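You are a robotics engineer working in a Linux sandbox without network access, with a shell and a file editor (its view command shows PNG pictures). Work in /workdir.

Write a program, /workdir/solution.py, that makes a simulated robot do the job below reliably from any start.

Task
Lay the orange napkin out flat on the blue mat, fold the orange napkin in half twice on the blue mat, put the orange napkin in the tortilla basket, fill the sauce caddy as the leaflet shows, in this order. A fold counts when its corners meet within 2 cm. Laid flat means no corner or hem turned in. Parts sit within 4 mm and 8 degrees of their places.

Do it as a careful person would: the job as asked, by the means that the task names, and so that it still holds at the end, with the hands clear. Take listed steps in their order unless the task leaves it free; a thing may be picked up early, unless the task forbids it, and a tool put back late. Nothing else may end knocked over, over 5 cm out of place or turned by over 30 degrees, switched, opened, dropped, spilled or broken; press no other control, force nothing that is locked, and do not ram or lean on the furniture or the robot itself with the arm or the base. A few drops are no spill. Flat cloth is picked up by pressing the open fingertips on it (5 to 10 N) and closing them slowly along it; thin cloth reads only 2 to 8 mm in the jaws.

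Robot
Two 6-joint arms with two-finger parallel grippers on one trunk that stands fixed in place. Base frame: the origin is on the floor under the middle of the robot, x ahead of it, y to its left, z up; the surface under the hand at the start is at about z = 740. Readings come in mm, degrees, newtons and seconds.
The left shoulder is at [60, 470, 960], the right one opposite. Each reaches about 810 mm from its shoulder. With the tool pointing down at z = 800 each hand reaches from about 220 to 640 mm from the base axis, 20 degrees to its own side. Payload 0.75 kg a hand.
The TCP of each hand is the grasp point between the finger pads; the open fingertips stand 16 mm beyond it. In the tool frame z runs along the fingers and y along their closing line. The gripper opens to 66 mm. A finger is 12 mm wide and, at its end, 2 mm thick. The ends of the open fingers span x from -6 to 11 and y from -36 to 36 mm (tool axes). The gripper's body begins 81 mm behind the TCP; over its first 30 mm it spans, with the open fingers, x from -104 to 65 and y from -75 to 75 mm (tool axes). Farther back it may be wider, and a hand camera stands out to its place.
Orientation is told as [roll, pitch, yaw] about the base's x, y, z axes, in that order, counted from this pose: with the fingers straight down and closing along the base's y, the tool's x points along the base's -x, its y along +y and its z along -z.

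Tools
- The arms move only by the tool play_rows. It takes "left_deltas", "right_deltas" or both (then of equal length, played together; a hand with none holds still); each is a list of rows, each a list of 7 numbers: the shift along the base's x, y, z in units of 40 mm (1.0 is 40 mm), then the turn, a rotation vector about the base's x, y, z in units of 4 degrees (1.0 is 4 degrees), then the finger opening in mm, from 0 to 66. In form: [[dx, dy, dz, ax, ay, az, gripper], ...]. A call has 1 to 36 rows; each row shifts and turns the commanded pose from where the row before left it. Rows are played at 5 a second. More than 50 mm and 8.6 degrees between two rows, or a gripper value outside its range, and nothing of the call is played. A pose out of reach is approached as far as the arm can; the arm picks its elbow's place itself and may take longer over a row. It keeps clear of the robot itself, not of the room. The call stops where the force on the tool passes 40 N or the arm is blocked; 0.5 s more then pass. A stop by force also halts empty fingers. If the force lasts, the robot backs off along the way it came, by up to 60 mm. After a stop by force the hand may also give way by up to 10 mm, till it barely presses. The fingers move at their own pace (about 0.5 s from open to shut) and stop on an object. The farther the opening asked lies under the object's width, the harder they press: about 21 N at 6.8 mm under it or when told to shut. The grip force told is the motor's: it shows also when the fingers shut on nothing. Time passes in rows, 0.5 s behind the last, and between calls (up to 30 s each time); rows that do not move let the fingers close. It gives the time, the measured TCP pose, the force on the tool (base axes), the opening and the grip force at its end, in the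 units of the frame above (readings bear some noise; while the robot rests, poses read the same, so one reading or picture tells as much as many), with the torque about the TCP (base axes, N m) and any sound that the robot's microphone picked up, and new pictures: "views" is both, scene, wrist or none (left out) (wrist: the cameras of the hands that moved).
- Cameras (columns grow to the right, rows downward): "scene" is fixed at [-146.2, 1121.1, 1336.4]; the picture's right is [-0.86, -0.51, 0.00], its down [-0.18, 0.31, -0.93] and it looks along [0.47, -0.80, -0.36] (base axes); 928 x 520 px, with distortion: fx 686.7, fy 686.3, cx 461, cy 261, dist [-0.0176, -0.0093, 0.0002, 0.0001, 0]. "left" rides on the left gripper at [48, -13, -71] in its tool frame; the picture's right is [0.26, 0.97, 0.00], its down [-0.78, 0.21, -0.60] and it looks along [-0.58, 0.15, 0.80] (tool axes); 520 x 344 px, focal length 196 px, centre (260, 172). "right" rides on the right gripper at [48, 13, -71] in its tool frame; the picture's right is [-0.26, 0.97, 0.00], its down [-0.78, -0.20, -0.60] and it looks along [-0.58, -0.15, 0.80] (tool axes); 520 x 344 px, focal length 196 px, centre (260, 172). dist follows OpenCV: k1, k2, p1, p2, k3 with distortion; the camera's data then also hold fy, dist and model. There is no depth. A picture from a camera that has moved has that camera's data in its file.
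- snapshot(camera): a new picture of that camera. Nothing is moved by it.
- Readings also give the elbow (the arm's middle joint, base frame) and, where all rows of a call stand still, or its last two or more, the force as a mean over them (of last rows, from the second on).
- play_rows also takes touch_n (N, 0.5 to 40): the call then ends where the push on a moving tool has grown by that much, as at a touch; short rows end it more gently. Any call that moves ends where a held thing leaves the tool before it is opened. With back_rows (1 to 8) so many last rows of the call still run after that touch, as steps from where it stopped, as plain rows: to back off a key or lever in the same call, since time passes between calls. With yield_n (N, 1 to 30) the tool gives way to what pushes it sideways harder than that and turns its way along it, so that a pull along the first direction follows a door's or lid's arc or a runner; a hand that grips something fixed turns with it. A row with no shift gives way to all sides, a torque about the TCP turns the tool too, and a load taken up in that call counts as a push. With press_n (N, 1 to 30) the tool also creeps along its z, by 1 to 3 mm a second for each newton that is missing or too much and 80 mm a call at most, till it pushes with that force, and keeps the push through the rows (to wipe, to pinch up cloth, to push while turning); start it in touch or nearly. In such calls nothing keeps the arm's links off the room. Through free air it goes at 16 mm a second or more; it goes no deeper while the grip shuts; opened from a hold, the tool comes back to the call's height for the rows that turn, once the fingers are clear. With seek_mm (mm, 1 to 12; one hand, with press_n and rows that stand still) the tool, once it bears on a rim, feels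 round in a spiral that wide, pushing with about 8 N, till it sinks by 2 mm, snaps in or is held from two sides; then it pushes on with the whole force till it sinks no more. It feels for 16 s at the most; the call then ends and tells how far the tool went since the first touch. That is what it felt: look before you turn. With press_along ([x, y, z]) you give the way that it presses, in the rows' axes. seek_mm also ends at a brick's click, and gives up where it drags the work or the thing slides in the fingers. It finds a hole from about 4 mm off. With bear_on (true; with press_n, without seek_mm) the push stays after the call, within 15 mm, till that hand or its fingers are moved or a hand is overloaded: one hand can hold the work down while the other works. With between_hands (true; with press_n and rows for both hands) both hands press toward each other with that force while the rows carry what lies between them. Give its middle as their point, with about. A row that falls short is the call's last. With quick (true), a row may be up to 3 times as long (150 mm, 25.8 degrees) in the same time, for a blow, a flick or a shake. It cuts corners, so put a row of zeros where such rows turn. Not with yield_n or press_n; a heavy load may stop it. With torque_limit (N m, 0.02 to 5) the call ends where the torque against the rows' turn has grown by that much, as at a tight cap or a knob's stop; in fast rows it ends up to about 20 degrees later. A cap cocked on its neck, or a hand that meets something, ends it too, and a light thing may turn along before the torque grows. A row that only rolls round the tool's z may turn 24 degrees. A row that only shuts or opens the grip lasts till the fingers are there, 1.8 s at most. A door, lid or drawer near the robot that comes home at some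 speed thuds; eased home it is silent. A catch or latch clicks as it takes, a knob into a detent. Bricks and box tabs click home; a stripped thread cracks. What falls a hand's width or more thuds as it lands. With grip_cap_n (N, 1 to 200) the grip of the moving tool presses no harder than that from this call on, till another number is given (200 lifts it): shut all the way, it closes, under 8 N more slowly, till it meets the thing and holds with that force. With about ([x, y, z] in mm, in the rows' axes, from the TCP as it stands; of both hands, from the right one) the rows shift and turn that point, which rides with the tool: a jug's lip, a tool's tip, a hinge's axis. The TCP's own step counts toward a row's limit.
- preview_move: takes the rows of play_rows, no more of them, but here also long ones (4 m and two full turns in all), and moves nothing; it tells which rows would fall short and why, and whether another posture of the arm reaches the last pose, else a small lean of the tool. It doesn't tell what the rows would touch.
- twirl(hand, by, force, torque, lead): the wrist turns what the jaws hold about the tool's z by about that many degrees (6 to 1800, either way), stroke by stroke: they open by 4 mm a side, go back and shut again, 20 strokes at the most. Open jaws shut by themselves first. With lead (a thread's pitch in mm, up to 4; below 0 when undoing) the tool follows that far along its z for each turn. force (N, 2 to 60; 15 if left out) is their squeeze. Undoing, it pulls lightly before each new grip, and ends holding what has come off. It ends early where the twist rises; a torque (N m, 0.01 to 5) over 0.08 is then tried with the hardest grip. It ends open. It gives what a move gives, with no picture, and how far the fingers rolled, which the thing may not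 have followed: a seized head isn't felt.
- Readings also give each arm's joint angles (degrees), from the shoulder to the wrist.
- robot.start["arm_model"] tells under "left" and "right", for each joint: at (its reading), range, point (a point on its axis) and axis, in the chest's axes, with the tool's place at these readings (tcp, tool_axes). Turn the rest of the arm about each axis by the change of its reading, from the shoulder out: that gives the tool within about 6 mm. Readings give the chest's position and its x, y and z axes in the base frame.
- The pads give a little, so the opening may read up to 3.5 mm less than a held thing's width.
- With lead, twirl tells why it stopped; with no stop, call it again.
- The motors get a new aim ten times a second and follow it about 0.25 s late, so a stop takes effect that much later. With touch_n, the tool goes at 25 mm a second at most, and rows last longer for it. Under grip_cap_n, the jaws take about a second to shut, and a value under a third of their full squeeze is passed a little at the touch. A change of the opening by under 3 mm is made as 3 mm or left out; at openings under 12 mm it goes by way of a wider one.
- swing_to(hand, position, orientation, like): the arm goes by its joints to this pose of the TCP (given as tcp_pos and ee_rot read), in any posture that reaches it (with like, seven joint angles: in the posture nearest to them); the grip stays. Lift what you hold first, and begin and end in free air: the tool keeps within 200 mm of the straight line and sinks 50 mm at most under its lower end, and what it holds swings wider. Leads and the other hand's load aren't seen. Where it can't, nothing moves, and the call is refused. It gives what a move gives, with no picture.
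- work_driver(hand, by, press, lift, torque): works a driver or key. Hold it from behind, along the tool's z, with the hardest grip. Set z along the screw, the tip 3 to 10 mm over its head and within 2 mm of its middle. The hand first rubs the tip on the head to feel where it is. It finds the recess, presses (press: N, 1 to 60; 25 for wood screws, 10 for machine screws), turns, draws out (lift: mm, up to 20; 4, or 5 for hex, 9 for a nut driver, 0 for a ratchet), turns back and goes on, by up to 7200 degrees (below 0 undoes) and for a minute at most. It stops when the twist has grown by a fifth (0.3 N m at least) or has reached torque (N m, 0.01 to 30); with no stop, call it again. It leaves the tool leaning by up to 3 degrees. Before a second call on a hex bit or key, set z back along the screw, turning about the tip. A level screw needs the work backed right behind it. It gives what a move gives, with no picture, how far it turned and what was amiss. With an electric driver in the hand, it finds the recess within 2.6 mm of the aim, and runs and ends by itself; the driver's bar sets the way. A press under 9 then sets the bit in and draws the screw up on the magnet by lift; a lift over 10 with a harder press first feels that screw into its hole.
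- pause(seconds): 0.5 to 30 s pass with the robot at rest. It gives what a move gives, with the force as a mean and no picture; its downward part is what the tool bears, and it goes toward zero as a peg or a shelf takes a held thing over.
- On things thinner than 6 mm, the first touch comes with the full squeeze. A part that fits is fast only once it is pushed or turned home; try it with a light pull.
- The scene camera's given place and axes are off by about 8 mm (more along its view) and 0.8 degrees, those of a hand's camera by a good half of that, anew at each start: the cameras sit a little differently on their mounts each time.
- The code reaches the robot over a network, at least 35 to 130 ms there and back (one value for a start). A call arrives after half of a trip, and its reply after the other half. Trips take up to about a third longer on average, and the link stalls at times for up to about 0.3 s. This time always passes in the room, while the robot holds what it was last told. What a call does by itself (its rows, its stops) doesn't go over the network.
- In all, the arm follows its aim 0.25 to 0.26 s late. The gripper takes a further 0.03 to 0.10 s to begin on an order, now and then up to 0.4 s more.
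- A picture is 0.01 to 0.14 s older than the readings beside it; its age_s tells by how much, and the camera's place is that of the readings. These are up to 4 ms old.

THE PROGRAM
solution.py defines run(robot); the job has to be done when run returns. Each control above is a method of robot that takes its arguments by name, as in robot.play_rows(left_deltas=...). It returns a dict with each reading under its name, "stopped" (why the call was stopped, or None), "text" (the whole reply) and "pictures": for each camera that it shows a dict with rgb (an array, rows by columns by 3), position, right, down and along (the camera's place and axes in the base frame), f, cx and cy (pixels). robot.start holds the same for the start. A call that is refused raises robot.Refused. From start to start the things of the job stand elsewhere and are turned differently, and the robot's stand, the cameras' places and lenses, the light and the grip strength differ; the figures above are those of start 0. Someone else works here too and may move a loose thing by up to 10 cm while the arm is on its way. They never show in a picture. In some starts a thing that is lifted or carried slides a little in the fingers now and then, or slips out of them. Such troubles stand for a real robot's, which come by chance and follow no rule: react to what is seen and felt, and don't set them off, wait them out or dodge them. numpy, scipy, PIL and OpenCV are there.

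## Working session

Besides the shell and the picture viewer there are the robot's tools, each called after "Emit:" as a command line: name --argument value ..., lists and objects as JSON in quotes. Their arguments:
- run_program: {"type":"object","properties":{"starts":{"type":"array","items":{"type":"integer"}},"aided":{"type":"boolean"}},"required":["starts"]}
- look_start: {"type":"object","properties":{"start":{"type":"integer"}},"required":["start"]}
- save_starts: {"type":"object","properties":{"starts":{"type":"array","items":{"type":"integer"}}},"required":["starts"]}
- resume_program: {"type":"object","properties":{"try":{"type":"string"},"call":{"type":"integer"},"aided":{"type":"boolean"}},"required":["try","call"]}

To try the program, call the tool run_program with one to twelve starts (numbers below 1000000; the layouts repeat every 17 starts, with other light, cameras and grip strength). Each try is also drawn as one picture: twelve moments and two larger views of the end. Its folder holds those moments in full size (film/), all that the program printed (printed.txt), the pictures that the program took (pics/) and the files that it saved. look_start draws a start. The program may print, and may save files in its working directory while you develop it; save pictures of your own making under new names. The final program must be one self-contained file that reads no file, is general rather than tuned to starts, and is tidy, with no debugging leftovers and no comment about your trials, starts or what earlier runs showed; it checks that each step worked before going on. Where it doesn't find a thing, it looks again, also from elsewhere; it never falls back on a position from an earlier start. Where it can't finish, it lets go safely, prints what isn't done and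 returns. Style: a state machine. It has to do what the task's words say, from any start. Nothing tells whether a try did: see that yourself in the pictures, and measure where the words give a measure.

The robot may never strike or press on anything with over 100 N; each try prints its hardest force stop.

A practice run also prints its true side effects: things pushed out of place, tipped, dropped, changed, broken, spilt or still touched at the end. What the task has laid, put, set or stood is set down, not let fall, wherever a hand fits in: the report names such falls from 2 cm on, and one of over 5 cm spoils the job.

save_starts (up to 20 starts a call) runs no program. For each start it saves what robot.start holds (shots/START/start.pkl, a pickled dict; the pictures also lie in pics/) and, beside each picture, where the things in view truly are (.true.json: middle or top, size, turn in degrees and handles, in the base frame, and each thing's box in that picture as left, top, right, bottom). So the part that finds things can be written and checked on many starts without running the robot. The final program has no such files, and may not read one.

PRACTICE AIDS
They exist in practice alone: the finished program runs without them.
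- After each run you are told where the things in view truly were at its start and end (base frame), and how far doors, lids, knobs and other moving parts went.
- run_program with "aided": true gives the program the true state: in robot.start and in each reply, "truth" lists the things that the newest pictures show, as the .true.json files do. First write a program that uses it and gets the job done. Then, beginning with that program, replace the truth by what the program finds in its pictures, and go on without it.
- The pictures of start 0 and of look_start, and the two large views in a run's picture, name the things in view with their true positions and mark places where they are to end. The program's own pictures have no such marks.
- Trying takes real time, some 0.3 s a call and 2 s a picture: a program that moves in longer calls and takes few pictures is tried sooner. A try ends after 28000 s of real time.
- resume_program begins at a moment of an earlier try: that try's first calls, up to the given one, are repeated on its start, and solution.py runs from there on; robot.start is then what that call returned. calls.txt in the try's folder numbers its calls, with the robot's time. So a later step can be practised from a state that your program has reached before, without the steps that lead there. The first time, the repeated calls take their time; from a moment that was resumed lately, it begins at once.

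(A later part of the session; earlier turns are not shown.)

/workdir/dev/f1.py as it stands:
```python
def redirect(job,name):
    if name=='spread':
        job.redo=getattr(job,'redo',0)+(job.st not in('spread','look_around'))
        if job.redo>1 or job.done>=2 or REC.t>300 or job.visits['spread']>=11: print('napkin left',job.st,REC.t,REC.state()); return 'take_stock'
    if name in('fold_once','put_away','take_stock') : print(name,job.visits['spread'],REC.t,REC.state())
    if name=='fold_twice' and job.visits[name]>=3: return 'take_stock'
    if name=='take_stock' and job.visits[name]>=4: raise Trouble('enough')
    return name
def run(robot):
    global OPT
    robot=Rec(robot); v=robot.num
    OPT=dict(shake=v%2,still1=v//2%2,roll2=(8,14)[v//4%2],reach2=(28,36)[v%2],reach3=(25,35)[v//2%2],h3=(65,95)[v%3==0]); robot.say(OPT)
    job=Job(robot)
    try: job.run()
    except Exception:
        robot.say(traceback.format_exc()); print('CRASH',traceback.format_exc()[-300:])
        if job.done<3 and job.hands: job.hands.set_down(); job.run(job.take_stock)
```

View /workdir/tmp/a.png

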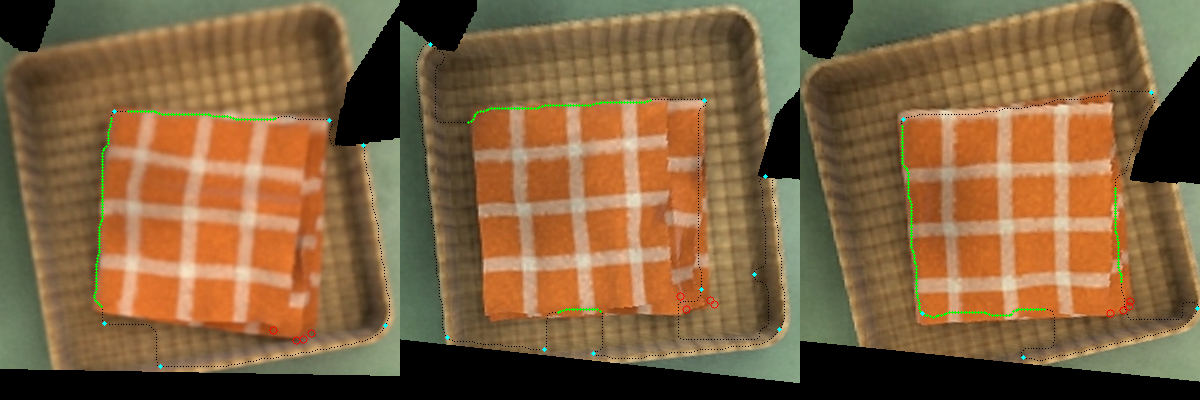

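```bash
cd /workdir; wc -l src/*.py dev/f1.py; cat src/f_cloth.py
```

```text
   325 src/a_core.py
   146 src/b_calib.py
   180 src/c_rig.py
   114 src/d_room.py
   208 src/e_sheet.py
   189 src/f_cloth.py
   347 src/g_napkin.py
   332 src/h_things.py
   378 src/i_caddy.py
   200 src/m_job.py
    86 src/z_dev.py
    17 dev/f1.py
  2522 total


# ---------------------------------------------------------------- handling cloth

CREEP = 3.0          # a hand slides so far outward as it starts to press
DROP_HEIGHT = 26.0   # a pinched hem that is let go from this height unrolls and falls flat
HELD = 0.4           # the least opening that tells of cloth in the jaws


class Grab:
    """Where and how a hand pinches cloth; `inward` leads from there into the cloth."""

    def __init__(self, point, inward, opening, heading=None, strict=35.0):
        self.point, self.inward, self.opening, self.strict = np.asarray(point), inward, opening, strict
        self.heading = bearing(inward) if heading is None else heading
        self.cant, self.by_edge, self.still = np.eye(3), False, False

    @classmethod
    def at_edge(cls, edge, inward, reach, still=True, roll=4.0):
        """One finger beside the cloth pushes its edge up against the other, `reach` inside it.

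        The outer finger is rolled lower; with `still`, the inner one does not drag the cloth.
        """
        opening = reach + 11
        grab = cls(edge + (reach - opening / 2) * inward, inward, opening, bearing(inward) + 90, 8.0)
        grab.cant, grab.by_edge, grab.still = turn(roll * at(-across(inward), 0)), True, still
        return grab

    def widen(self):
        self.point, self.opening = self.point + 4 * self.inward, min(self.opening + 12, OPEN)

    def closing(self, shares, follow=True):
        """Rows that close the fingers by these shares of their opening, in an unbroken motion."""
        way = self.inward * self.opening / 80 * (self.still and follow)
        rows = np.array([[*way * (before - share), 0, 0, 0, 0, self.opening * share]
                         for before, share in zip([shares[0], *shares], shares)])
        rows[:, 0] += 0.004 * (-1) ** np.arange(len(rows))
        return rows


class Hands:
    """Pinching, carrying and laying down cloth with one hand or both."""

    def __init__(self, rig, room):
        self.rig, self.room = rig, room
        self.headings = {}    # of the hands that hold cloth

    def tips(self):
        return {side: self.rig.tip(side) for side in self.headings}

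    def survey(self):
        """Both hands rise over the mat; gives their views."""
        x, y = self.room.mat[:2]
        return self.rig.look({
            side: [self.raised(side), pose([x - 85, y + 30 + 150 * arm.sign, 1035], tool(-100 * arm.sign), OPEN)]
            for side, arm in self.rig.arms.items()})

    def look_at(self, spot, back=150.0):
        """The view of the nearer hand from so far short of a spot on the table."""
        side = "left" if spot[1] > self.room.mat[1] else "right"
        arm, ways = self.rig.arms[side], {s: self.parked(s) for s in HANDS}
        heading, back = arm.outward(spot), min(back, norm(spot - arm.shoulder[:2]) - 270)
        tilt = bearing([330, back + 48]) - 18
        ways[side][1] = pose(at(spot - back * along(heading), 985), tool(heading, tilt), OPEN)
        self.rig.travel(ways, rest=2)
        return self.rig.view(side)

    def raised(self, side, z=890.0):
        """A waypoint straight over the hand."""
        tip = self.rig.tip(side)
        return pose() if tip[2] > z - 15 else pose(at(tip, z))

    def parked(self, side):
        """The way of an idle hand to where it hinders nothing."""
        sign = self.rig.arms[side].sign
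        return [self.raised(side), pose([340, 330 * sign, 1010], tool(-65 * sign, 5), OPEN)]

    def withdraw(self):
        self.rig.travel({side: self.parked(side) for side in HANDS})

    def approach(self, goals, grips):
        """Bring hands to just over their (tip, axes) goals, an idle one out of the way."""
        ways = {side: self.parked(side) for side in HANDS}
        for side, (tip, axes) in goals.items():
            ways[side] = [self.raised(side), pose(at(tip, 885), axes, grips[side]),
                          pose(tip + 45 * UP, axes), pose(tip + 18 * UP, pace=20)]
        self.rig.travel(ways)

    def plan(self, grabs):
        """Stances for {hand: Grab}, or None if there are none."""
        return self.room.together({
            side: self.room.stances(side, at(grab.point, MAT_Z), grab.heading, grab.opening, grab.strict,
                                    grab.cant)
            for side, grab in grabs.items()})

    def pinch(self, grabs, stances):
        """Press the open fingertips on the cloth and close them; a hand that gets none tries again."""
        rig = self.rig

        def goal(side):
            outward = along(rig.arms[side].outward(grabs[side].point))
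            return at(grabs[side].point - CREEP * outward, MAT_Z), stances[side][2]

        self.approach({side: goal(side) for side in grabs}, {side: grabs[side].opening for side in grabs})
        empty = list(grabs)
        for attempt in range(2):
            if attempt:
                for side in empty:
                    grabs[side].widen()
                rig.move({side: [pose(at(rig.tip(side), MAT_Z + 20), pace=12),
                                 pose(goal(side)[0] + 20 * UP, grip=grabs[side].opening), pose()] for side in empty})
            rig.move({side: pose(goal(side)[0] + 5 * UP, goal(side)[1], pace=7) for side in empty})
            self.squeeze({side: grabs[side] for side in empty})
            note('pinch', **{s[0]: (round(rig.arms[s].width, 1), round(grabs[s].opening), 'SE'[1 - grabs[s].still] if grabs[s].by_edge else 'N') for s in empty}, _tips={s: rig.tip(s) for s in empty})  # dev
            empty = [side for side in empty if rig.arms[side].width <= HELD]
            if not empty:
                break
        self.headings = {side: stances[side][1] for side in grabs}
        return not empty

    def squeeze(self, grabs):
        """Close the fingers slowly while they press, and go on pressing until they bite."""
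        rig, shares = self.rig, [1] * 6 + list(np.linspace(1, 0, 7)) + [0, 0]
        for attempt in range(5):
            rig.play({side: grab.closing(shares, not attempt) for side, grab in grabs.items()},
                     press_n=7, press_along=[0, 0, -1])
            if min(rig.reply[side + "_finger_force"] for side in grabs) > 14:
                break
            widest = max(rig.arms[side].width / grab.opening for side, grab in grabs.items())
            shares = list(np.arange(min(widest, 1), 0.25, -0.2)) + [0, 0, 0]

    def holding(self):
        return all(self.rig.arms[side].width > HELD for side in self.headings)

    def forget_empty(self):
        """Hands that have lost the cloth move out of the way."""
        for side in list(self.headings):
            if self.rig.arms[side].width <= HELD:
                del self.headings[side]
                self.rig.move({side: self.parked(side)})

    def carry(self, path, **options):
        """Take the held cloth through ({hand: point}, pace) waypoints; true if it is still held."""
        ways = {side: [] for side in self.headings}
        for tips, pace in path:
            axes = self.room.carrying(tips, self.headings)
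            for side in ways:
                ways[side].append(pose(tips[side], axes[side], pace=pace))
        return self.rig.move(ways, **options) and self.holding()

    def shake(self, step, times=2):
        swings = [0.5] + [-1, 1] * times
        swings[-1] = 0.5
        rows = [[*np.multiply(step, swing) / 40, 0, 0, 0, 0] for swing in swings] + [[0] * 7] * 2
        self.rig.play({side: rows for side in self.headings}, quick=True)

    def release(self, opening=60.0):
        """Open where the hands are, then draw them up."""
        if self.headings:
            self.rig.move({side: [pose(grip=opening), pose(), pose(), pose(), pose(tip + 45 * UP, pace=15)]
                           for side, tip in self.tips().items()})
        self.headings = {}

    def set_down(self, height=16.0, opening=50.0):
        """Lower what is held to that height and let go of it."""
        if self.headings:
            self.rig.move({side: pose(at(tip, MAT_Z + height), pace=20) for side, tip in self.tips().items()})
            self.release(opening)

    def nudge(self, jobs):
        """Press shut fingers lightly on the top layer and draw it along; jobs are {hand: (point, shift)}."""
        rig = self.rig
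        stances = self.plan({side: Grab(point, across(unit(shift)), 0, strict=90)
                             for side, (point, shift) in jobs.items()})
        if stances is None:
            return
        goals = {side: (at(point, MAT_Z), stances[side][2]) for side, (point, _) in jobs.items()}
        self.approach(goals, dict.fromkeys(jobs, 0))
        rig.move({side: pose(tip + 8 * UP, axes, pace=7) for side, (tip, axes) in goals.items()})
        press = dict(press_n=2.5, press_along=[0, 0, -1])
        rig.play({side: [[0.004 * (-1) ** row, 0, 0, 0, 0, 0, 0] for row in range(5)] for side in jobs}, **press)
        ends = {side: rig.tip(side)[:2] + shift for side, (_, shift) in jobs.items()}
        for _ in range(4):
            rests = {side: end - rig.tip(side)[:2] for side, end in ends.items()}
            if max(map(norm, rests.values())) < 1.5:
                break
            rig.play({side: [[*rest / 160, 0, 0, 0, 0, 0]] * 4 for side, rest in rests.items()}, **press)
        rig.move({side: pose(rig.tip(side) + 45 * UP, pace=15) for side in jobs})
        note('nudged', **{s[0]: np.round(jobs[s][1]).tolist() for s in jobs})  # dev
```

```bash
cd /workdir; cat src/g_napkin.py
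```

```text
# ---------------------------------------------------------------- spreading the napkin

class Spreader:
    """Lays the napkin out by lifting it at two tips, again and again, until these are two corners."""

    def __init__(self, hands):
        self.hands, self.rig, self.room = hands, hands.rig, hands.room
        self.home = self.room.mat[:2] + [-25, 36]    # the middle of the spread napkin
        self.shuns = []                              # points where taking hold led nowhere
        self.stalls = 0                              # two-handed lifts in a row that left it doubled

    def improve(self, sheet):
        """Lift the napkin and lay it down once more; false if no part of it is in reach."""
        self.stalls = self.stalls + 1 if sheet.area < 0.6 * SIZE ** 2 else 0
        if self.lies_on_mat(sheet) and self.stalls <= 3 and self.spread(sheet):
            return True
        self.stalls = 0
        return self.draw_out(sheet)

    def lies_on_mat(self, sheet):
        return mat_distance(sheet.middle, self.room.mat) < 20

    def shunned(self, point):
        return sum(norm(point - other) < 35 for other in self.shuns[-4:])

    def well_placed(self, sheet):
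        near_left, near_right, far_right, far_left = sheet.corners
        skew = bearing(far_left + far_right - near_left - near_right)
        return (abs(skew) < 12 and np.all(np.abs(sheet.corners.mean(0) - self.home) < [35, 25])
                and mat_distance(sheet.corners, self.room.mat).max() < 2)

    def take(self, grabs, stances):
        """Pinch and lift a little; lets go again unless every hand holds cloth."""
        hands = self.hands
        if hands.pinch(grabs, stances):
            self.rig.move({side: pose(tip + 25 * UP, pace=13) for side, tip in hands.tips().items()})
        if hands.holding():
            self.shuns.clear()
            return True
        note('untaken')  # dev
        self.shuns += [grab.point for side, grab in grabs.items() if self.rig.arms[side].width <= HELD]
        hands.set_down(12, 45)
        return False

    def draw_out(self, sheet, depth=26.0):
        """Lift the napkin by one tip and draw it out across the mat; false if no tip is in reach."""
        order = sorted(sheet.tips, key=lambda tip: 70 * self.shunned(sheet.inside(tip, depth)[0])
                       - norm(sheet.outline[tip] - sheet.middle) - 80 * sheet.cornerness(tip))
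        spots = [sheet.inside(tip, depth) for tip in order] + [(sheet.middle, along(0))]
        for point, inward in spots:
            for side in HANDS[::1 if point[1] > self.room.mat[1] - 20 else -1]:
                grabs = {side: Grab(point, inward, 46, strict=45)}
                stances = self.hands.plan(grabs)
                if stances:
                    note('one', side=side, xy=point)  # dev
                    if self.take(grabs, stances):
                        self.hands.carry([({side: at(self.rig.tip(side), 900)}, 45)])
                        self.trail(side)
                    return True
        return False

    def trail(self, side):
        """Let the napkin hang from one hand, then trail it onto the mat."""
        hands, sign = self.hands, self.rig.arms[side].sign
        hands.headings[side] = -45 * sign
        first, last = self.room.mat[:2] + [-170, -90 * sign], self.room.mat[:2] + [125, 140 * sign]
        if hands.carry([({side: at(self.room.mat[:2] + [0, 150 * sign], 1170)}, 45)]):
            hands.carry([({side: at(first + share * (last - first), z)}, 42)
                         for share, z in ((0, 1170), (0.15, 1090), (0.6, 900), (1, MAT_Z + 14))])
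        hands.release(50)

    def pairs(self, sheet):
        """Pairs of tips, those first that are most like two corners with a hem between them."""
        ranked = []
        for pair in itertools.combinations(sheet.tips, 2):
            span = sheet.outline[pair[0]] - sheet.outline[pair[1]]
            length, hem = norm(span), sheet.hem_between(*pair)
            if length > 150:
                score = hem + 0.4 * min(length, SIZE) - 1.5 * max(length - SIZE - 10, 0)
                score += 30 * abs(span[1]) / length - 80 * (length < 250 and sheet.area > 0.58 * SIZE ** 2)
                score += sum(100 * sheet.cornerness(tip) - 60 * self.shunned(sheet.outline[tip]) for tip in pair)
                ranked.append((-score, pair, hem))
        return [entry[1:] for entry in sorted(ranked)[:8]]

    @staticmethod
    def grabs_for(sheet, pair, hem):
        """Ways to take two tips, one in each hand: (grabs, turn that squares them, penalty)."""
        for tips in (pair, pair[::-1]):
            left, right = sheet.outline[list(tips)]
            leftward = unit(left - right)
            swing = wrap(90 - bearing(leftward))
            if abs(swing) > 112:
                continue
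            yield {side: Grab(*sheet.inside(tip, 25), 46) for side, tip in zip(HANDS, tips)}, swing, 4.0
            if hem > 0.6 * norm(left - right) and min(sheet.bend[list(tips)]) > 55:
                inward = across(leftward) * np.sign(across(leftward) @ (sheet.middle - left))
                edges = [sheet.outline[norm(sheet.outline - point + 8 * inward).argmin()]
                         for point in (left - 12 * leftward, right + 12 * leftward)]
                yield {side: Grab.at_edge(edge, inward, 27, still=False)
                       for side, edge in zip(HANDS, edges)}, swing, 0.0

    def spread(self, sheet):
        """Take two tips, let the napkin hang taut between them and lay it out; false if none will do."""
        for pair, hem in self.pairs(sheet):
            options = []
            for grabs, swing, penalty in self.grabs_for(sheet, pair, hem):
                stances = self.hands.plan(grabs)
                if stances:
                    cost = sum(stance[0] for stance in stances.values()) + (swing / 70) ** 2 + penalty
                    options.append((cost, grabs, stances, swing))
            if options:
                _, grabs, stances, swing = min(options, key=lambda option: option[0])
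                note('two', a=grabs['left'].point, b=grabs['right'].point, hem=hem, psi=swing, edge=grabs['left'].by_edge, way=1)  # dev
                if self.take(grabs, stances):
                    self.lay_out(swing, grabs["left"].by_edge)
                return True
        return False

    def lay_out(self, swing, by_edge):
        """Hang the napkin squarely in front of the robot and trail it onto the mat."""
        rig, hands = self.rig, self.hands
        tips, widest = hands.tips(), (135 if by_edge else 131)
        half = min(norm(tips["left"] - tips["right"]) / 2, widest) - 8

        def both(x, z):
            return {side: at(self.home + [x, arm.sign * half], z) for side, arm in rig.arms.items()}

        held = hands.carry([({side: at(tip, 860) for side, tip in tips.items()}, 45)])
        for side in HANDS:
            hands.headings[side] += swing
        if held and hands.carry([(both(-100, 1110), 45)]):
            half = self.draw_taut(widest) - 2
            note('taut', span=2 * half + 4)  # dev
            if OPT['shake']:  # dev
                hands.shake([0, 0, 60])  # dev
            end = SIZE / 2 - 28
            if hands.holding() and hands.carry(
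                    [(both(end - 400, 1110), 45), (both(end - 205, 932), 40), (both(end - 40, 790), 40),
                     (both(end, MAT_Z + (DROP_HEIGHT if by_edge else 18)), 20)]):
                hands.release()
                return
        self.after_slip()

    def draw_taut(self, widest):
        """The hands part until they feel the pull; gives half their distance."""
        rig = self.rig
        rig.move({side: pose(rig.tip(side) + [0, 3 * arm.sign, 0], pace=4) for side, arm in rig.arms.items()})
        rest = widest - norm(rig.tip("left") - rig.tip("right")) / 2
        if rest > 2:
            steps = int(np.ceil(rest / 5))
            rig.play({side: [[0, arm.sign * rest / steps / 40, 0, 0, 0, 0, 0]] * steps
                      for side, arm in rig.arms.items()}, touch_n=4)
        return norm(rig.tip("left") - rig.tip("right")) / 2

    def after_slip(self):
        """Bring down what is still held."""
        hands = self.hands
        note('slip', why=self.rig.stopped)  # dev
        hands.forget_empty()
        if len(hands.headings) == 1 and hands.tips().popitem()[1][2] > MAT_Z + 110:
            self.trail(*hands.headings)
        elif hands.headings:
            hands.carry([({side: at(tip, MAT_Z + 16) for side, tip in hands.tips().items()}, 30)])
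            hands.release(50)


# ---------------------------------------------------------------- folding the napkin and putting it away

HALF = 146.0    # from the hems to the crease of a true fold


class Folder:
    """Folds a spread napkin far to near, then left to right, and draws it into the basket."""

    def __init__(self, hands, flat):
        self.hands, self.rig = hands, hands.rig
        self.margins = flat.margins()
        self.left, self.right = flat.corners[:2]    # the near corners of the lowest layer
        self.reach = OPT['reach2']                  # into the doubled edge, for the second fold

    def axes(self):
        """Directions on the napkin: away from the robot, and to the right."""
        rightward = unit(self.right - self.left)
        return across(rightward), rightward

    def covers(self, sheet, quarters):
        """Whether the napkin lies where it should, about as large as so many quarters of it."""
        if not 0.82 < sheet.area / (quarters * HALF ** 2) < 1.25:
            return False
        away, rightward = self.axes()
        square = np.array([[0, -quarters], [0, 0], [1, 0], [1, -quarters]]) * HALF
        return norm(sheet.corners - self.right - square @ [away, rightward]).max() < 36

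    def pinch(self, grabs):
        """Gives the stances in which the hands hold these edges, or None with the hands free."""
        stances = self.hands.plan(grabs)
        if stances and self.hands.pinch(grabs, stances):
            return stances
        self.hands.release(45)
        return None

    def follow(self, ways):
        """Move the held edges; if that fails, sets them down and gives false."""
        if self.rig.move(ways) and self.hands.holding():
            return True
        note('lost', why=self.rig.stopped)  # dev
        self.hands.set_down(DROP_HEIGHT, 60)
        return False

    def fold_once(self, flat):
        """Both hands bring the far hem onto the near one."""
        rig, (away, rightward) = self.rig, self.axes()
        inward = {"left": rightward, "right": -rightward}
        grabs = {side: Grab.at_edge(corner + 13 * inward[side], -away, 25, roll=3
                                    , still=OPT['still1']  # dev
                                    )
                 for side, corner in zip(HANDS, flat.corners[:1:-1])}
        stances = self.pinch(grabs)
        if not stances:
            return False
        starts = {side: tip[:2] for side, tip in self.hands.tips().items()}

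        def arc(*stops):
            ways = {}
            for side, corner, far in zip(HANDS, (self.left, self.right), flat.corners[:1:-1]):
                end = corner + (starts[side] - far) @ rightward * rightward + 32 * away
                ways[side] = [pose(at(starts[side] + share * (end - starts[side]), MAT_Z + height),
                                   tool(stances[side][1]), pace=pace) for share, height, pace in stops]
            return ways

        if not self.follow(arc((0.08, 22, 14), (0.3, 78, 28), (0.58, 92, 28))):
            return False
        seen = [Sheet([rig.view(side)], corner, half=90).outer_corner(corner, away, inward[side])
                for side, corner in zip(HANDS, (self.left, self.right))]
        note('mid1', l=None if seen[0] is None else seen[0] - self.left, r=None if seen[1] is None else seen[1] - self.right)  # dev
        self.left, self.right = (old if new is None else new for old, new in zip((self.left, self.right), seen))
        ways = arc((0.85, 55, 28), (1, DROP_HEIGHT, 15))
        if not self.follow(ways):
            return False
        rig.settle({side: way[-1][:2] for side, way in ways.items()}, tries=1)
        note('over1', _tips=self.hands.tips(), _low=(self.left, self.right))  # dev
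        self.hands.release()
        return True

    def misses_once(self, halved):
        """For each hand: the top layer's corner on its side, and the way from there to the lower one."""
        (away, rightward), misses = self.axes(), {}
        for side, corner, crease, inward in zip(HANDS, (self.left, self.right), halved.corners[:1:-1],
                                                (rightward, -rightward)):
            guess = corner + 2 * ((crease - corner) @ away - HALF) * away
            top = halved.top_corner(guess, away, inward, (self.margins["far"], self.margins[side]))
            top = halved.within(top, HANDS.index(side), away, inward)
            misses[side] = top, corner - top
            note('miss1', side=side[0], guess=corner - guess, miss=corner - top)  # dev
        return misses

    def square_once(self, misses):
        """Draw the top layer's corners onto the lower ones."""
        away, rightward = self.axes()
        self.hands.nudge({
            side: (top + (26 if shift @ away < 2 else 85) * away + 26 * inward, shift)
            for (side, (top, shift)), inward in zip(misses.items(), (rightward, -rightward)) if norm(shift) > 3.5})

    def fold_twice(self, halved):
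        """The left hand turns the left half over like a page; false if it has not got both layers."""
        rig, (away, rightward), reach = self.rig, self.axes(), self.reach
        self.reach = min(reach + 6, 42)
        corner = halved.outer_corner(self.left, away, rightward)
        corner = self.left if corner is None else corner
        stances = self.pinch({"left": Grab.at_edge(corner + 18 * away, rightward, reach, roll=OPT['roll2'])})
        if not stances:
            return False
        start, middle = rig.tip("left")[:2], (self.left + self.right) / 2
        length = norm(start - middle)

        def swing(angle, radius, height, yaw):
            level = np.sqrt(radius ** 2 - height ** 2) * along(angle)
            return pose(at(middle + level @ [-rightward, away], MAT_Z + height),
                        tool(stances["left"][1] + yaw), pace=22)

        if not self.follow({"left": [swing(12, length - 14, 14, 0), swing(17, length - 28, 32, 0)]}):
            return False
        left_behind = Sheet([rig.view("left")], corner, half=120).share(corner + 3 * (away + rightward), away, rightward)
        note('mid2', behind=float(left_behind), w=rig.arms['left'].width)  # dev
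        if left_behind > 0.5:
            rig.move({"left": pose(at(start, MAT_Z + 20), pace=14)})
            self.hands.release()
            return False
        beside = (start - corner) @ away - 6
        end = pose(at(self.right + beside * away - (reach + 6) * rightward, MAT_Z + DROP_HEIGHT),
                   tool(stances["left"][1]), pace=15)
        if not self.follow({"left": [swing(40, 0.92 * length, 56, 25), swing(92, 0.98 * length, 53, 55),
                                     swing(125, length, 45, 40), swing(152, length, 35, 20), end]}):
            return False
        rig.settle({"left": end[:2]}, tries=1)
        note('over2', _tips=self.hands.tips(), _low=(self.left, self.right))  # dev
        self.hands.release()
        return True

    def miss_twice(self, folded):
        """The top layer's corner, and the way from there to the lowest one."""
        away, rightward = self.axes()
        guess = self.right + 2 * ((folded.corners[0] - self.right) @ rightward + HALF) * rightward
        top = folded.top_corner(guess, away, -rightward, (self.margins["near"], self.margins["left"]))
        top = folded.within(top, 1, away, -rightward)
        note('miss2', guess=self.right - guess, miss=self.right - top, outer=folded.corners[1] - self.right)  # dev
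        return top, self.right - top

    def square_twice(self, top, shift):
        away, rightward = self.axes()
        depths = [26 if shift @ inward < 2 else 80 for inward in (away, -rightward)]
        self.hands.nudge({"right": (top + np.dot(depths, [away, -rightward]), shift)})

    def put_away(self, folded, basket):
        """Take the napkin by its spine and trail it over the rim into the basket."""
        rig, (near_left, near_right, far_right, far_left) = self.rig, folded.corners
        inward = unit(near_right + far_right - near_left - far_left)
        spine = folded.outline[norm(folded.outline - (near_left + far_left) / 2).argmin()]
        stances = self.pinch({"left": Grab.at_edge(spine, inward, OPT['reach3'], roll=6)})
        if not stances:
            return False
        start, ahead = rig.tip("left")[:2], along(90 + basket[2])
        end = basket[:2] + (HALF / 2 - OPT['reach3'] + 10) * ahead
        guides = np.array([start, start - 110 * inward, end - 170 * ahead, end])
        tail, way = start + 90 * inward, []
        for u in np.linspace(0, 1, 15)[1:]:
            point = np.dot([(1 - u) ** 3, 3 * u * (1 - u) ** 2, 3 * u * u * (1 - u), u ** 3], guides)
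            pull = unit(point - tail)
            tail = point - 90 * pull
            height = np.interp(norm(end - point), [0, 25, 110, 190, 300], [20, 32, OPT['h3'], OPT['h3'], 24])
            way.append(pose(at(point, MAT_Z + height), tool(stances["left"][1] + wrap(bearing(pull) - bearing(-inward))),
                            pace=22))
        if not self.follow({"left": way[:3]}):  # dev
            return False  # dev
        rig.picture('left'); note('mid3', w=rig.arms['left'].width); way = way[3:]  # dev
        if not self.follow({"left": way}):
            return False
        rig.picture('left'); note('over3')  # dev
        self.hands.release(50)
        return True


def lies_folded_in(sheet, basket):
    return (0.82 < sheet.area / HALF ** 2 < 1.25 and np.abs(sheet.sides() - HALF).max() < 18
            and np.abs((sheet.corners - basket[:2]) @ turn2(basket[2])).max() < BASKET_HALF)
```

```bash
cd /workdir; cat src/m_job.py; cat src/z_dev.py; cat dev/f1.py
```

```text
# ---------------------------------------------------------------- the job

STEPS = ("lay the napkin out flat", "fold the napkin in half twice", "put the napkin in the basket",
         "fill the sauce caddy")
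# Spots to look at for the napkin and the basket, and other places from which to look for the rest.
SPOTS = np.array([(630, 300), (370, 340), (520, 450), (680, 100), (290, 150), (450, -350)], float)
SHIFTS = [(0, 0, 0), (30, 45, -15), (-20, -50, 10)]


class Job:
    """A state machine: each state does one step or one check, and gives the next state."""

    # How often each state may be entered.
    LIMITS = {"calibrate": 3, "look_around": 3, "spread": 45, "fold_once": 8, "check_halved": 30,
              "fold_twice": 12, "check_folded": 24, "put_away": 8, "check_basket": 12,
              "take_stock": 14, "stand_up": 6, "fill": 20, "check_caddy": 1}

    def __init__(self, robot):
        self.robot, self.rig = robot, Rig(robot)
        self.hands = self.spreader = self.folder = self.filler = None
        self.napkin = self.basket = None    # as they were last seen
        self.done = 0                       # how many of the STEPS
        self.visits = dict.fromkeys(self.LIMITS, 0)
        self.repeats = 0                    # how often the state has followed on itself

    def run(self, state=None):
        state = state or self.calibrate
        try:
            while state:
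                name = state.__name__
                state = enter(self, state)  # dev
                name = state.__name__  # dev
                self.visits[name] += 1
                if self.visits[name] > self.LIMITS[name]:
                    raise Trouble(f"too many tries at '{name.replace('_', ' ')}'")
                following = state()
                self.repeats = self.repeats + 1 if following == state else 0
                state = following
        except (Trouble, self.robot.Refused) as trouble:
            self.give_up(trouble)

    def give_up(self, trouble):
        """Set down what is held, lift the hands and tell what is left."""
        try:
            if self.hands:
                self.hands.set_down()
                self.filler.put_back()
                self.hands.withdraw()
        except self.robot.Refused as refusal:
            print(f"The hands could not be withdrawn: {refusal}")
        print(f"Stopped: {trouble}. Not done: {'; '.join(STEPS[self.done:])}.")
        if self.done == 3:
            print(f"Not in the caddy: {', '.join(self.filler.waiting) or 'unknown'}.")

    # ------------------------------------------------------------ finding things

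    def viewpoint(self, name):
        """Another shift of the hand for each visit of a state."""
        return SHIFTS[(self.visits[name] - 1) % len(SHIFTS)]

    def on_mat(self):
        self.napkin = Sheet(self.hands.survey(), self.hands.room.mat, half=300)
        note('look', st=self.st, area=self.napkin.area / 900, **(dict(sides=self.napkin.sides(), blunt=self.napkin.blunt(), hem=self.napkin.hemmed()) if self.napkin.area > 15000 else {}))  # dev
        return self.napkin

    def find_napkin(self):
        """The napkin, on the mat or anywhere round it."""
        napkin = self.on_mat()
        if napkin.area and self.spreader.lies_on_mat(napkin):
            return napkin
        for spot in [napkin.middle, *SPOTS] if napkin.area else SPOTS:
            for _ in range(2):
                napkin = Sheet([self.hands.look_at(spot)], spot, half=220, z=MAT_Z + 8)
                note('heap', area=napkin.area / 900)  # dev
                if not napkin.area or norm(napkin.middle - spot) < 70:
                    break
                spot = napkin.middle
            if napkin.area:
                return napkin
        raise Trouble("the napkin is not to be seen")

    def find_basket(self):
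        """Look for the basket from more and more places; true once it is found."""
        views = []
        for spot in [SPOTS[1] if self.basket is None else self.basket[:2], *SPOTS[:5]]:
            views.append(self.hands.look_at(spot))
            basket = find_basket(views)
            if basket is not None:
                self.basket = basket
                self.hands.room.posts["basket"] = basket_posts(basket)
                note('basket', at=basket)  # dev
                return True
        return False

    # ------------------------------------------------------------ the states

    def calibrate(self):
        mat = survey(self.rig, lift=25 * self.repeats)
        if mat is None:
            return self.calibrate
        self.hands = Hands(self.rig, Room(self.rig.arms, mat))
        self.spreader, self.filler = Spreader(self.hands), Filler(self.hands)
        note('cal', mat=mat, _arms={h: a.errors for h, a in self.rig.arms.items()})  # dev
        return self.look_around

    def look_around(self):
        """Learn what stands round the mat, so as to keep clear of it."""
        if not self.filler.take_stock(SHIFTS[self.repeats]) and self.repeats < 2:
            return self.look_around
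        if not self.find_basket():
            raise Trouble("the basket is not to be seen")
        return self.spread

    def spread(self):
        self.done = 0
        napkin = self.find_napkin()
        if napkin.is_flat() and self.spreader.well_placed(napkin):
            self.done, self.folder = 1, Folder(self.hands, napkin)
            return self.fold_once
        if not self.spreader.improve(napkin):
            raise Trouble("the napkin is out of reach")
        return self.spread

    def fold_once(self):
        return self.check_halved if self.folder.fold_once(self.napkin) else self.spread

    def check_halved(self):
        """Measure the first fold, and draw its corners together if they are not."""
        napkin = self.on_mat()
        if not self.folder.covers(napkin, 2):
            return self.spread
        misses = self.folder.misses_once(napkin)
        if max(norm(shift) for _, shift in misses.values()) < 5 + 2 * self.repeats:
            return self.fold_twice
        if self.repeats == 3:
            return self.spread
        self.folder.square_once(misses)
        return self.check_halved

    def fold_twice(self):
        return self.check_folded if self.folder.fold_twice(self.napkin) else self.check_halved

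    def check_folded(self):
        """Measure the second fold, and draw its corners together if they are not."""
        napkin = self.on_mat()
        if not self.folder.covers(napkin, 1):
            return self.spread
        top, shift = self.folder.miss_twice(napkin)
        if norm(shift) < 5 + 2 * self.repeats:
            self.done = 2
            return self.put_away
        if self.repeats == 3:
            return self.spread
        self.folder.square_twice(top, shift)
        return self.check_folded

    def put_away(self):
        if not self.find_basket():
            raise Trouble("the basket is not to be seen")
        return self.check_basket if self.folder.put_away(self.napkin, self.basket) else self.check_folded

    def check_basket(self):
        """The napkin must lie in the basket, still folded."""
        napkin = Sheet([self.hands.look_at(self.basket[:2], back=0)], self.basket, half=180, z=BASKET_FLOOR + 4)
        note('inbasket', area=napkin.area / 900, **(dict(sides=napkin.sides(), blunt=napkin.blunt(), off=(napkin.corners - self.basket[:2]) @ turn2(self.basket[2])) if napkin.area else {}))  # dev
        if not lies_folded_in(napkin, self.basket):
            return self.spread
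        self.done = 3
        return self.take_stock

    def take_stock(self):
        self.rig.move({"left": self.hands.parked("left")})
        found = self.filler.take_stock(self.viewpoint("take_stock"))
        if not self.filler.waiting:
            return self.check_caddy
        return self.fill if found else self.stand_up

    def stand_up(self):
        """What does not stand on the table may have fallen over."""
        self.filler.stand_up(self.viewpoint("stand_up"))
        return self.take_stock

    def fill(self):
        if not self.filler.set_next():
            return self.take_stock
        return self.fill if self.filler.waiting else self.check_caddy

    def check_caddy(self):
        if not self.filler.all_stand(SHIFTS):
            raise Trouble("not every thing is seen standing in the caddy")
        self.done = 4
        self.hands.withdraw()
        print("Done: the napkin lies folded in the basket and the caddy is filled.")
        return None


def run(robot):
    Job(robot).run()


# ======== development harness ========
import pickle, os, time, sys, re, traceback, io, zlib, glob
class Rec:
    def __init__(s, robot):
        globals()['REC']=s; s._r=robot; s.start=robot.start; s.Refused=robot.Refused; s.truth={}; s.n=0; s.f=open('log.pkl','wb'); s.txt=open('dev.txt','w',buffering=1); s.t=0
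        s.num=int(re.search(r'start(\d+)',os.getcwd()).group(1)); s.keep('start',{},robot.start)
    def keep(s,name,k,r):
        for t in r.get('truth',[]) or []: s.truth[t['name']+('T' if 'top' in t else '')]=t
        q=dict(r); q['pictures']={c:dict(p,rgb=cv2.imencode('.jpg',p['rgb'][...,::-1],[cv2.IMWRITE_JPEG_QUALITY,98,cv2.IMWRITE_JPEG_SAMPLING_FACTOR,cv2.IMWRITE_JPEG_SAMPLING_FACTOR_444])[1].tobytes()) for c,p in (r.get('pictures') or {}).items()}
        s.put(name,k,q)
    def put(s,name,k,q): pickle.dump((s.n,name,k,q),s.f); s.f.flush()
    def say(s,*a): print(*a,file=s.txt)
    def mark(s,name,**k): s.put('mark',dict(k,name=name),{}); s.say('==',name,' '.join('%s=%s'%(a,str(np.round(b,1).tolist() if isinstance(b,(np.ndarray,float)) else b).replace(' ','')) for a,b in k.items() if not a.startswith('_')),s.state() if name in('look','inbasket','heap','over1','over2','over3','mid3') else '')
    def state(s):
        n=s.truth.get('orange napkin')
        if not n: return ''
        c=np.array(n['own_corners']); D=norm(c[:,None,:2]-c[None,:,:2])
        return 'C%s P%s o%s'%(str(c.astype(int).tolist()).replace(' ',''),str(np.sort(D[np.triu_indices(4,1)]).round().astype(int).tolist()).replace(' ',''),n['lies_open'])
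    def corners(s): return np.array(s.truth['orange napkin']['own_corners'])
    def __getattr__(s,name):
        def f(**k):
            t=time.time(); r=getattr(s._r,name)(**k); s.n+=1; s.keep(name,k,r); s.t=r.get('t') or s.t
            n=[x for x in r.get('truth',[]) or [] if 'napkin' in x['name']]
            s.say(s.n,name[:5],'w%.0f'%(time.time()-t),'t',r.get('t'),{a:b for a,b in k.items() if 'deltas' not in a and a!='views'} or '',r.get('stopped') or '',*re.findall(r'(\w+) hand out of reach.*?\((.*?;.*?)\)',r.get('text','')),
                  *['%s %s %s F%s w%s'%(h[0],np.round(r[h+'_tcp_pos']).astype(int),np.round(r[h+'_ee_rot']).astype(int),np.round(r[h+'_force']).astype(int),r[h+'_gripper_width']) for h in HANDS if h+'_deltas' in k and h+'_tcp_pos' in r],
                  'C %s %s'%(str(np.array(n[0]['own_corners'],int).tolist()).replace(' ',''),n[0]['lies_open']) if n else '', r.get('sound') or '')
            return r
        return f
def note(name,**k): REC.mark(name,**k)
class _P(pickle.Pickler):
    def persistent_id(s,o):
        if o is globals().get('REC'): return 'robot'
        if isinstance(o,type) and o.__name__ in ('Job','Rig','Arm','Room','Hands','Spreader','Folder','Filler','Sheet','View','Grab'): return 'cls:'+o.__name__
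class _U(pickle.Unpickler):
    def persistent_load(s,p): return globals().get('REC') if p=='robot' else globals()[p[4:]]
def thaw(b): return _U(io.BytesIO(zlib.decompress(b))).load()
def redirect(job,name): return name
def enter(job,state):
    globals()['JOB']=job
    name=redirect(job,state.__name__); job.st=name
    keep=job.rig.reply; job.rig.reply={k:v for k,v in keep.items() if k!='pictures'}
    nap=job.napkin
    if name not in('fold_once','fold_twice','put_away'): job.napkin=None
    b=io.BytesIO(); _P(b).dump(job); job.napkin=nap
    note('state',to=name,n=REC.n,t=REC.t,_job=zlib.compress(b.getvalue(),1))
    return getattr(job,name)
_move=Rig.move
def _watched(rig,ways,*a,**k):
    job=globals().get('JOB')
    if not job or not job.hands: return _move(rig,ways,*a,**k)
    room=job.hands.room; W=in_step(ways); P={s:x.pose() for s,x in rig.arms.items()}; gr=999; ga=rig.closest(ways)
    but=job.filler.waiting[0] if job.st=='fill' and job.filler.waiting else None
    for n in range(max(map(len,W.values()))):
        Q=dict(P)
        for s,w in W.items(): Q[s]=(P[s][0] if w[n][1] is None else w[n][1],P[s][1] if w[n][0] is None else np.array(w[n][0],float)); Q[s]=(rig.arms[s].leaned(Q[s][1],Q[s][0]),Q[s][1])
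        for u in np.linspace(0,1,7)[1:]:
            for s in W: gr=min(gr,room.gap(rig.arms[s].balls(turn(turn_of(Q[s][0]@P[s][0].T)*u)@P[s][0],P[s][1]+(Q[s][1]-P[s][1])*u,40),but))
        P=Q
    if ga<15 or gr<3: REC.say('   !! gap arms %.0f room %.0f'%(ga,gr))
    r=_move(rig,ways,*a,**k)
    e={s[0]:np.round(rig.tip(s)-P[s][1],1).tolist() for s in W if norm(rig.tip(s)-P[s][1])>5}
    if e: REC.say('   miss',e)
    return r
Rig.move=_watched
def resume(robot,src,call):
    "the job of an earlier try as it was at that call"
    L=[]; f=open(glob.glob(f'/workdir/runs/{src}')[0]+'/log.pkl','rb')
    while True:
        try: L.append(pickle.load(f))
        except Exception: break
    k=[k for n,name,k,r in L if name=='mark' and k['name']=='state' and n==call][-1]
    st=dict(L[0][3]); st.update({a:v for a,v in robot.start.items() if a!='arm_model'}); robot.start=st
    robot=Rec(robot); job=thaw(k['_job'])
    robot.mark('cal',mat=job.hands.room.mat,_arms={h:a.errors for h,a in job.rig.arms.items()})
    robot.run=int(re.search(r'/(\d+)_start',os.getcwd()).group(1))
    return job,getattr(job,k['to'])
def dev_drop(f):
    if f.held.name not in OPT.get('drop',[]): return False
    OPT['drop'].remove(f.held.name); rig=f.rig; p=f.held.foot(); d=OPT.get('dropdir',0)
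    f.bring([(p+14*UP,10),(at(p,885),30)],f.held.heading)
    c=plane((330,-560),(480,-280),0)[::10,::10,:2].reshape(-1,2); P=f.room.posts_but(f.held.name); q=c[(norm(c[:,None]-P[:,:2])-P[:,2]).min(1).argmax()]
    ax=turn(50*at(along(d),0))@tool(f.arm.outward(q),0)
    rig.move({'right':[pose(at(q,930),tool(f.arm.outward(q),0),pace=30),pose(at(q,880),ax,pace=20),pose(),pose(grip=66),pose()]})
    f.let_go(58); note('dropped'); return True
def redirect(job,name):
    if name=='spread':
        job.redo=getattr(job,'redo',0)+(job.st not in('spread','look_around'))
        if job.redo>1 or job.done>=2 or REC.t>300 or job.visits['spread']>=11: print('napkin left',job.st,REC.t,REC.state()); return 'take_stock'
    if name in('fold_once','put_away','take_stock') : print(name,job.visits['spread'],REC.t,REC.state())
    if name=='fold_twice' and job.visits[name]>=3: return 'take_stock'
    if name=='take_stock' and job.visits[name]>=4: raise Trouble('enough')
    return name
def run(robot):
    global OPT
    robot=Rec(robot); v=robot.num
    OPT=dict(shake=v%2,still1=v//2%2,roll2=(8,14)[v//4%2],reach2=(28,36)[v%2],reach3=(25,35)[v//2%2],h3=(65,95)[v%3==0]); robot.say(OPT)
    job=Job(robot)
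    try: job.run()
    except Exception:
        robot.say(traceback.format_exc()); print('CRASH',traceback.format_exc()[-300:])
        if job.done<3 and job.hands: job.hands.set_down(); job.run(job.take_stock)
```

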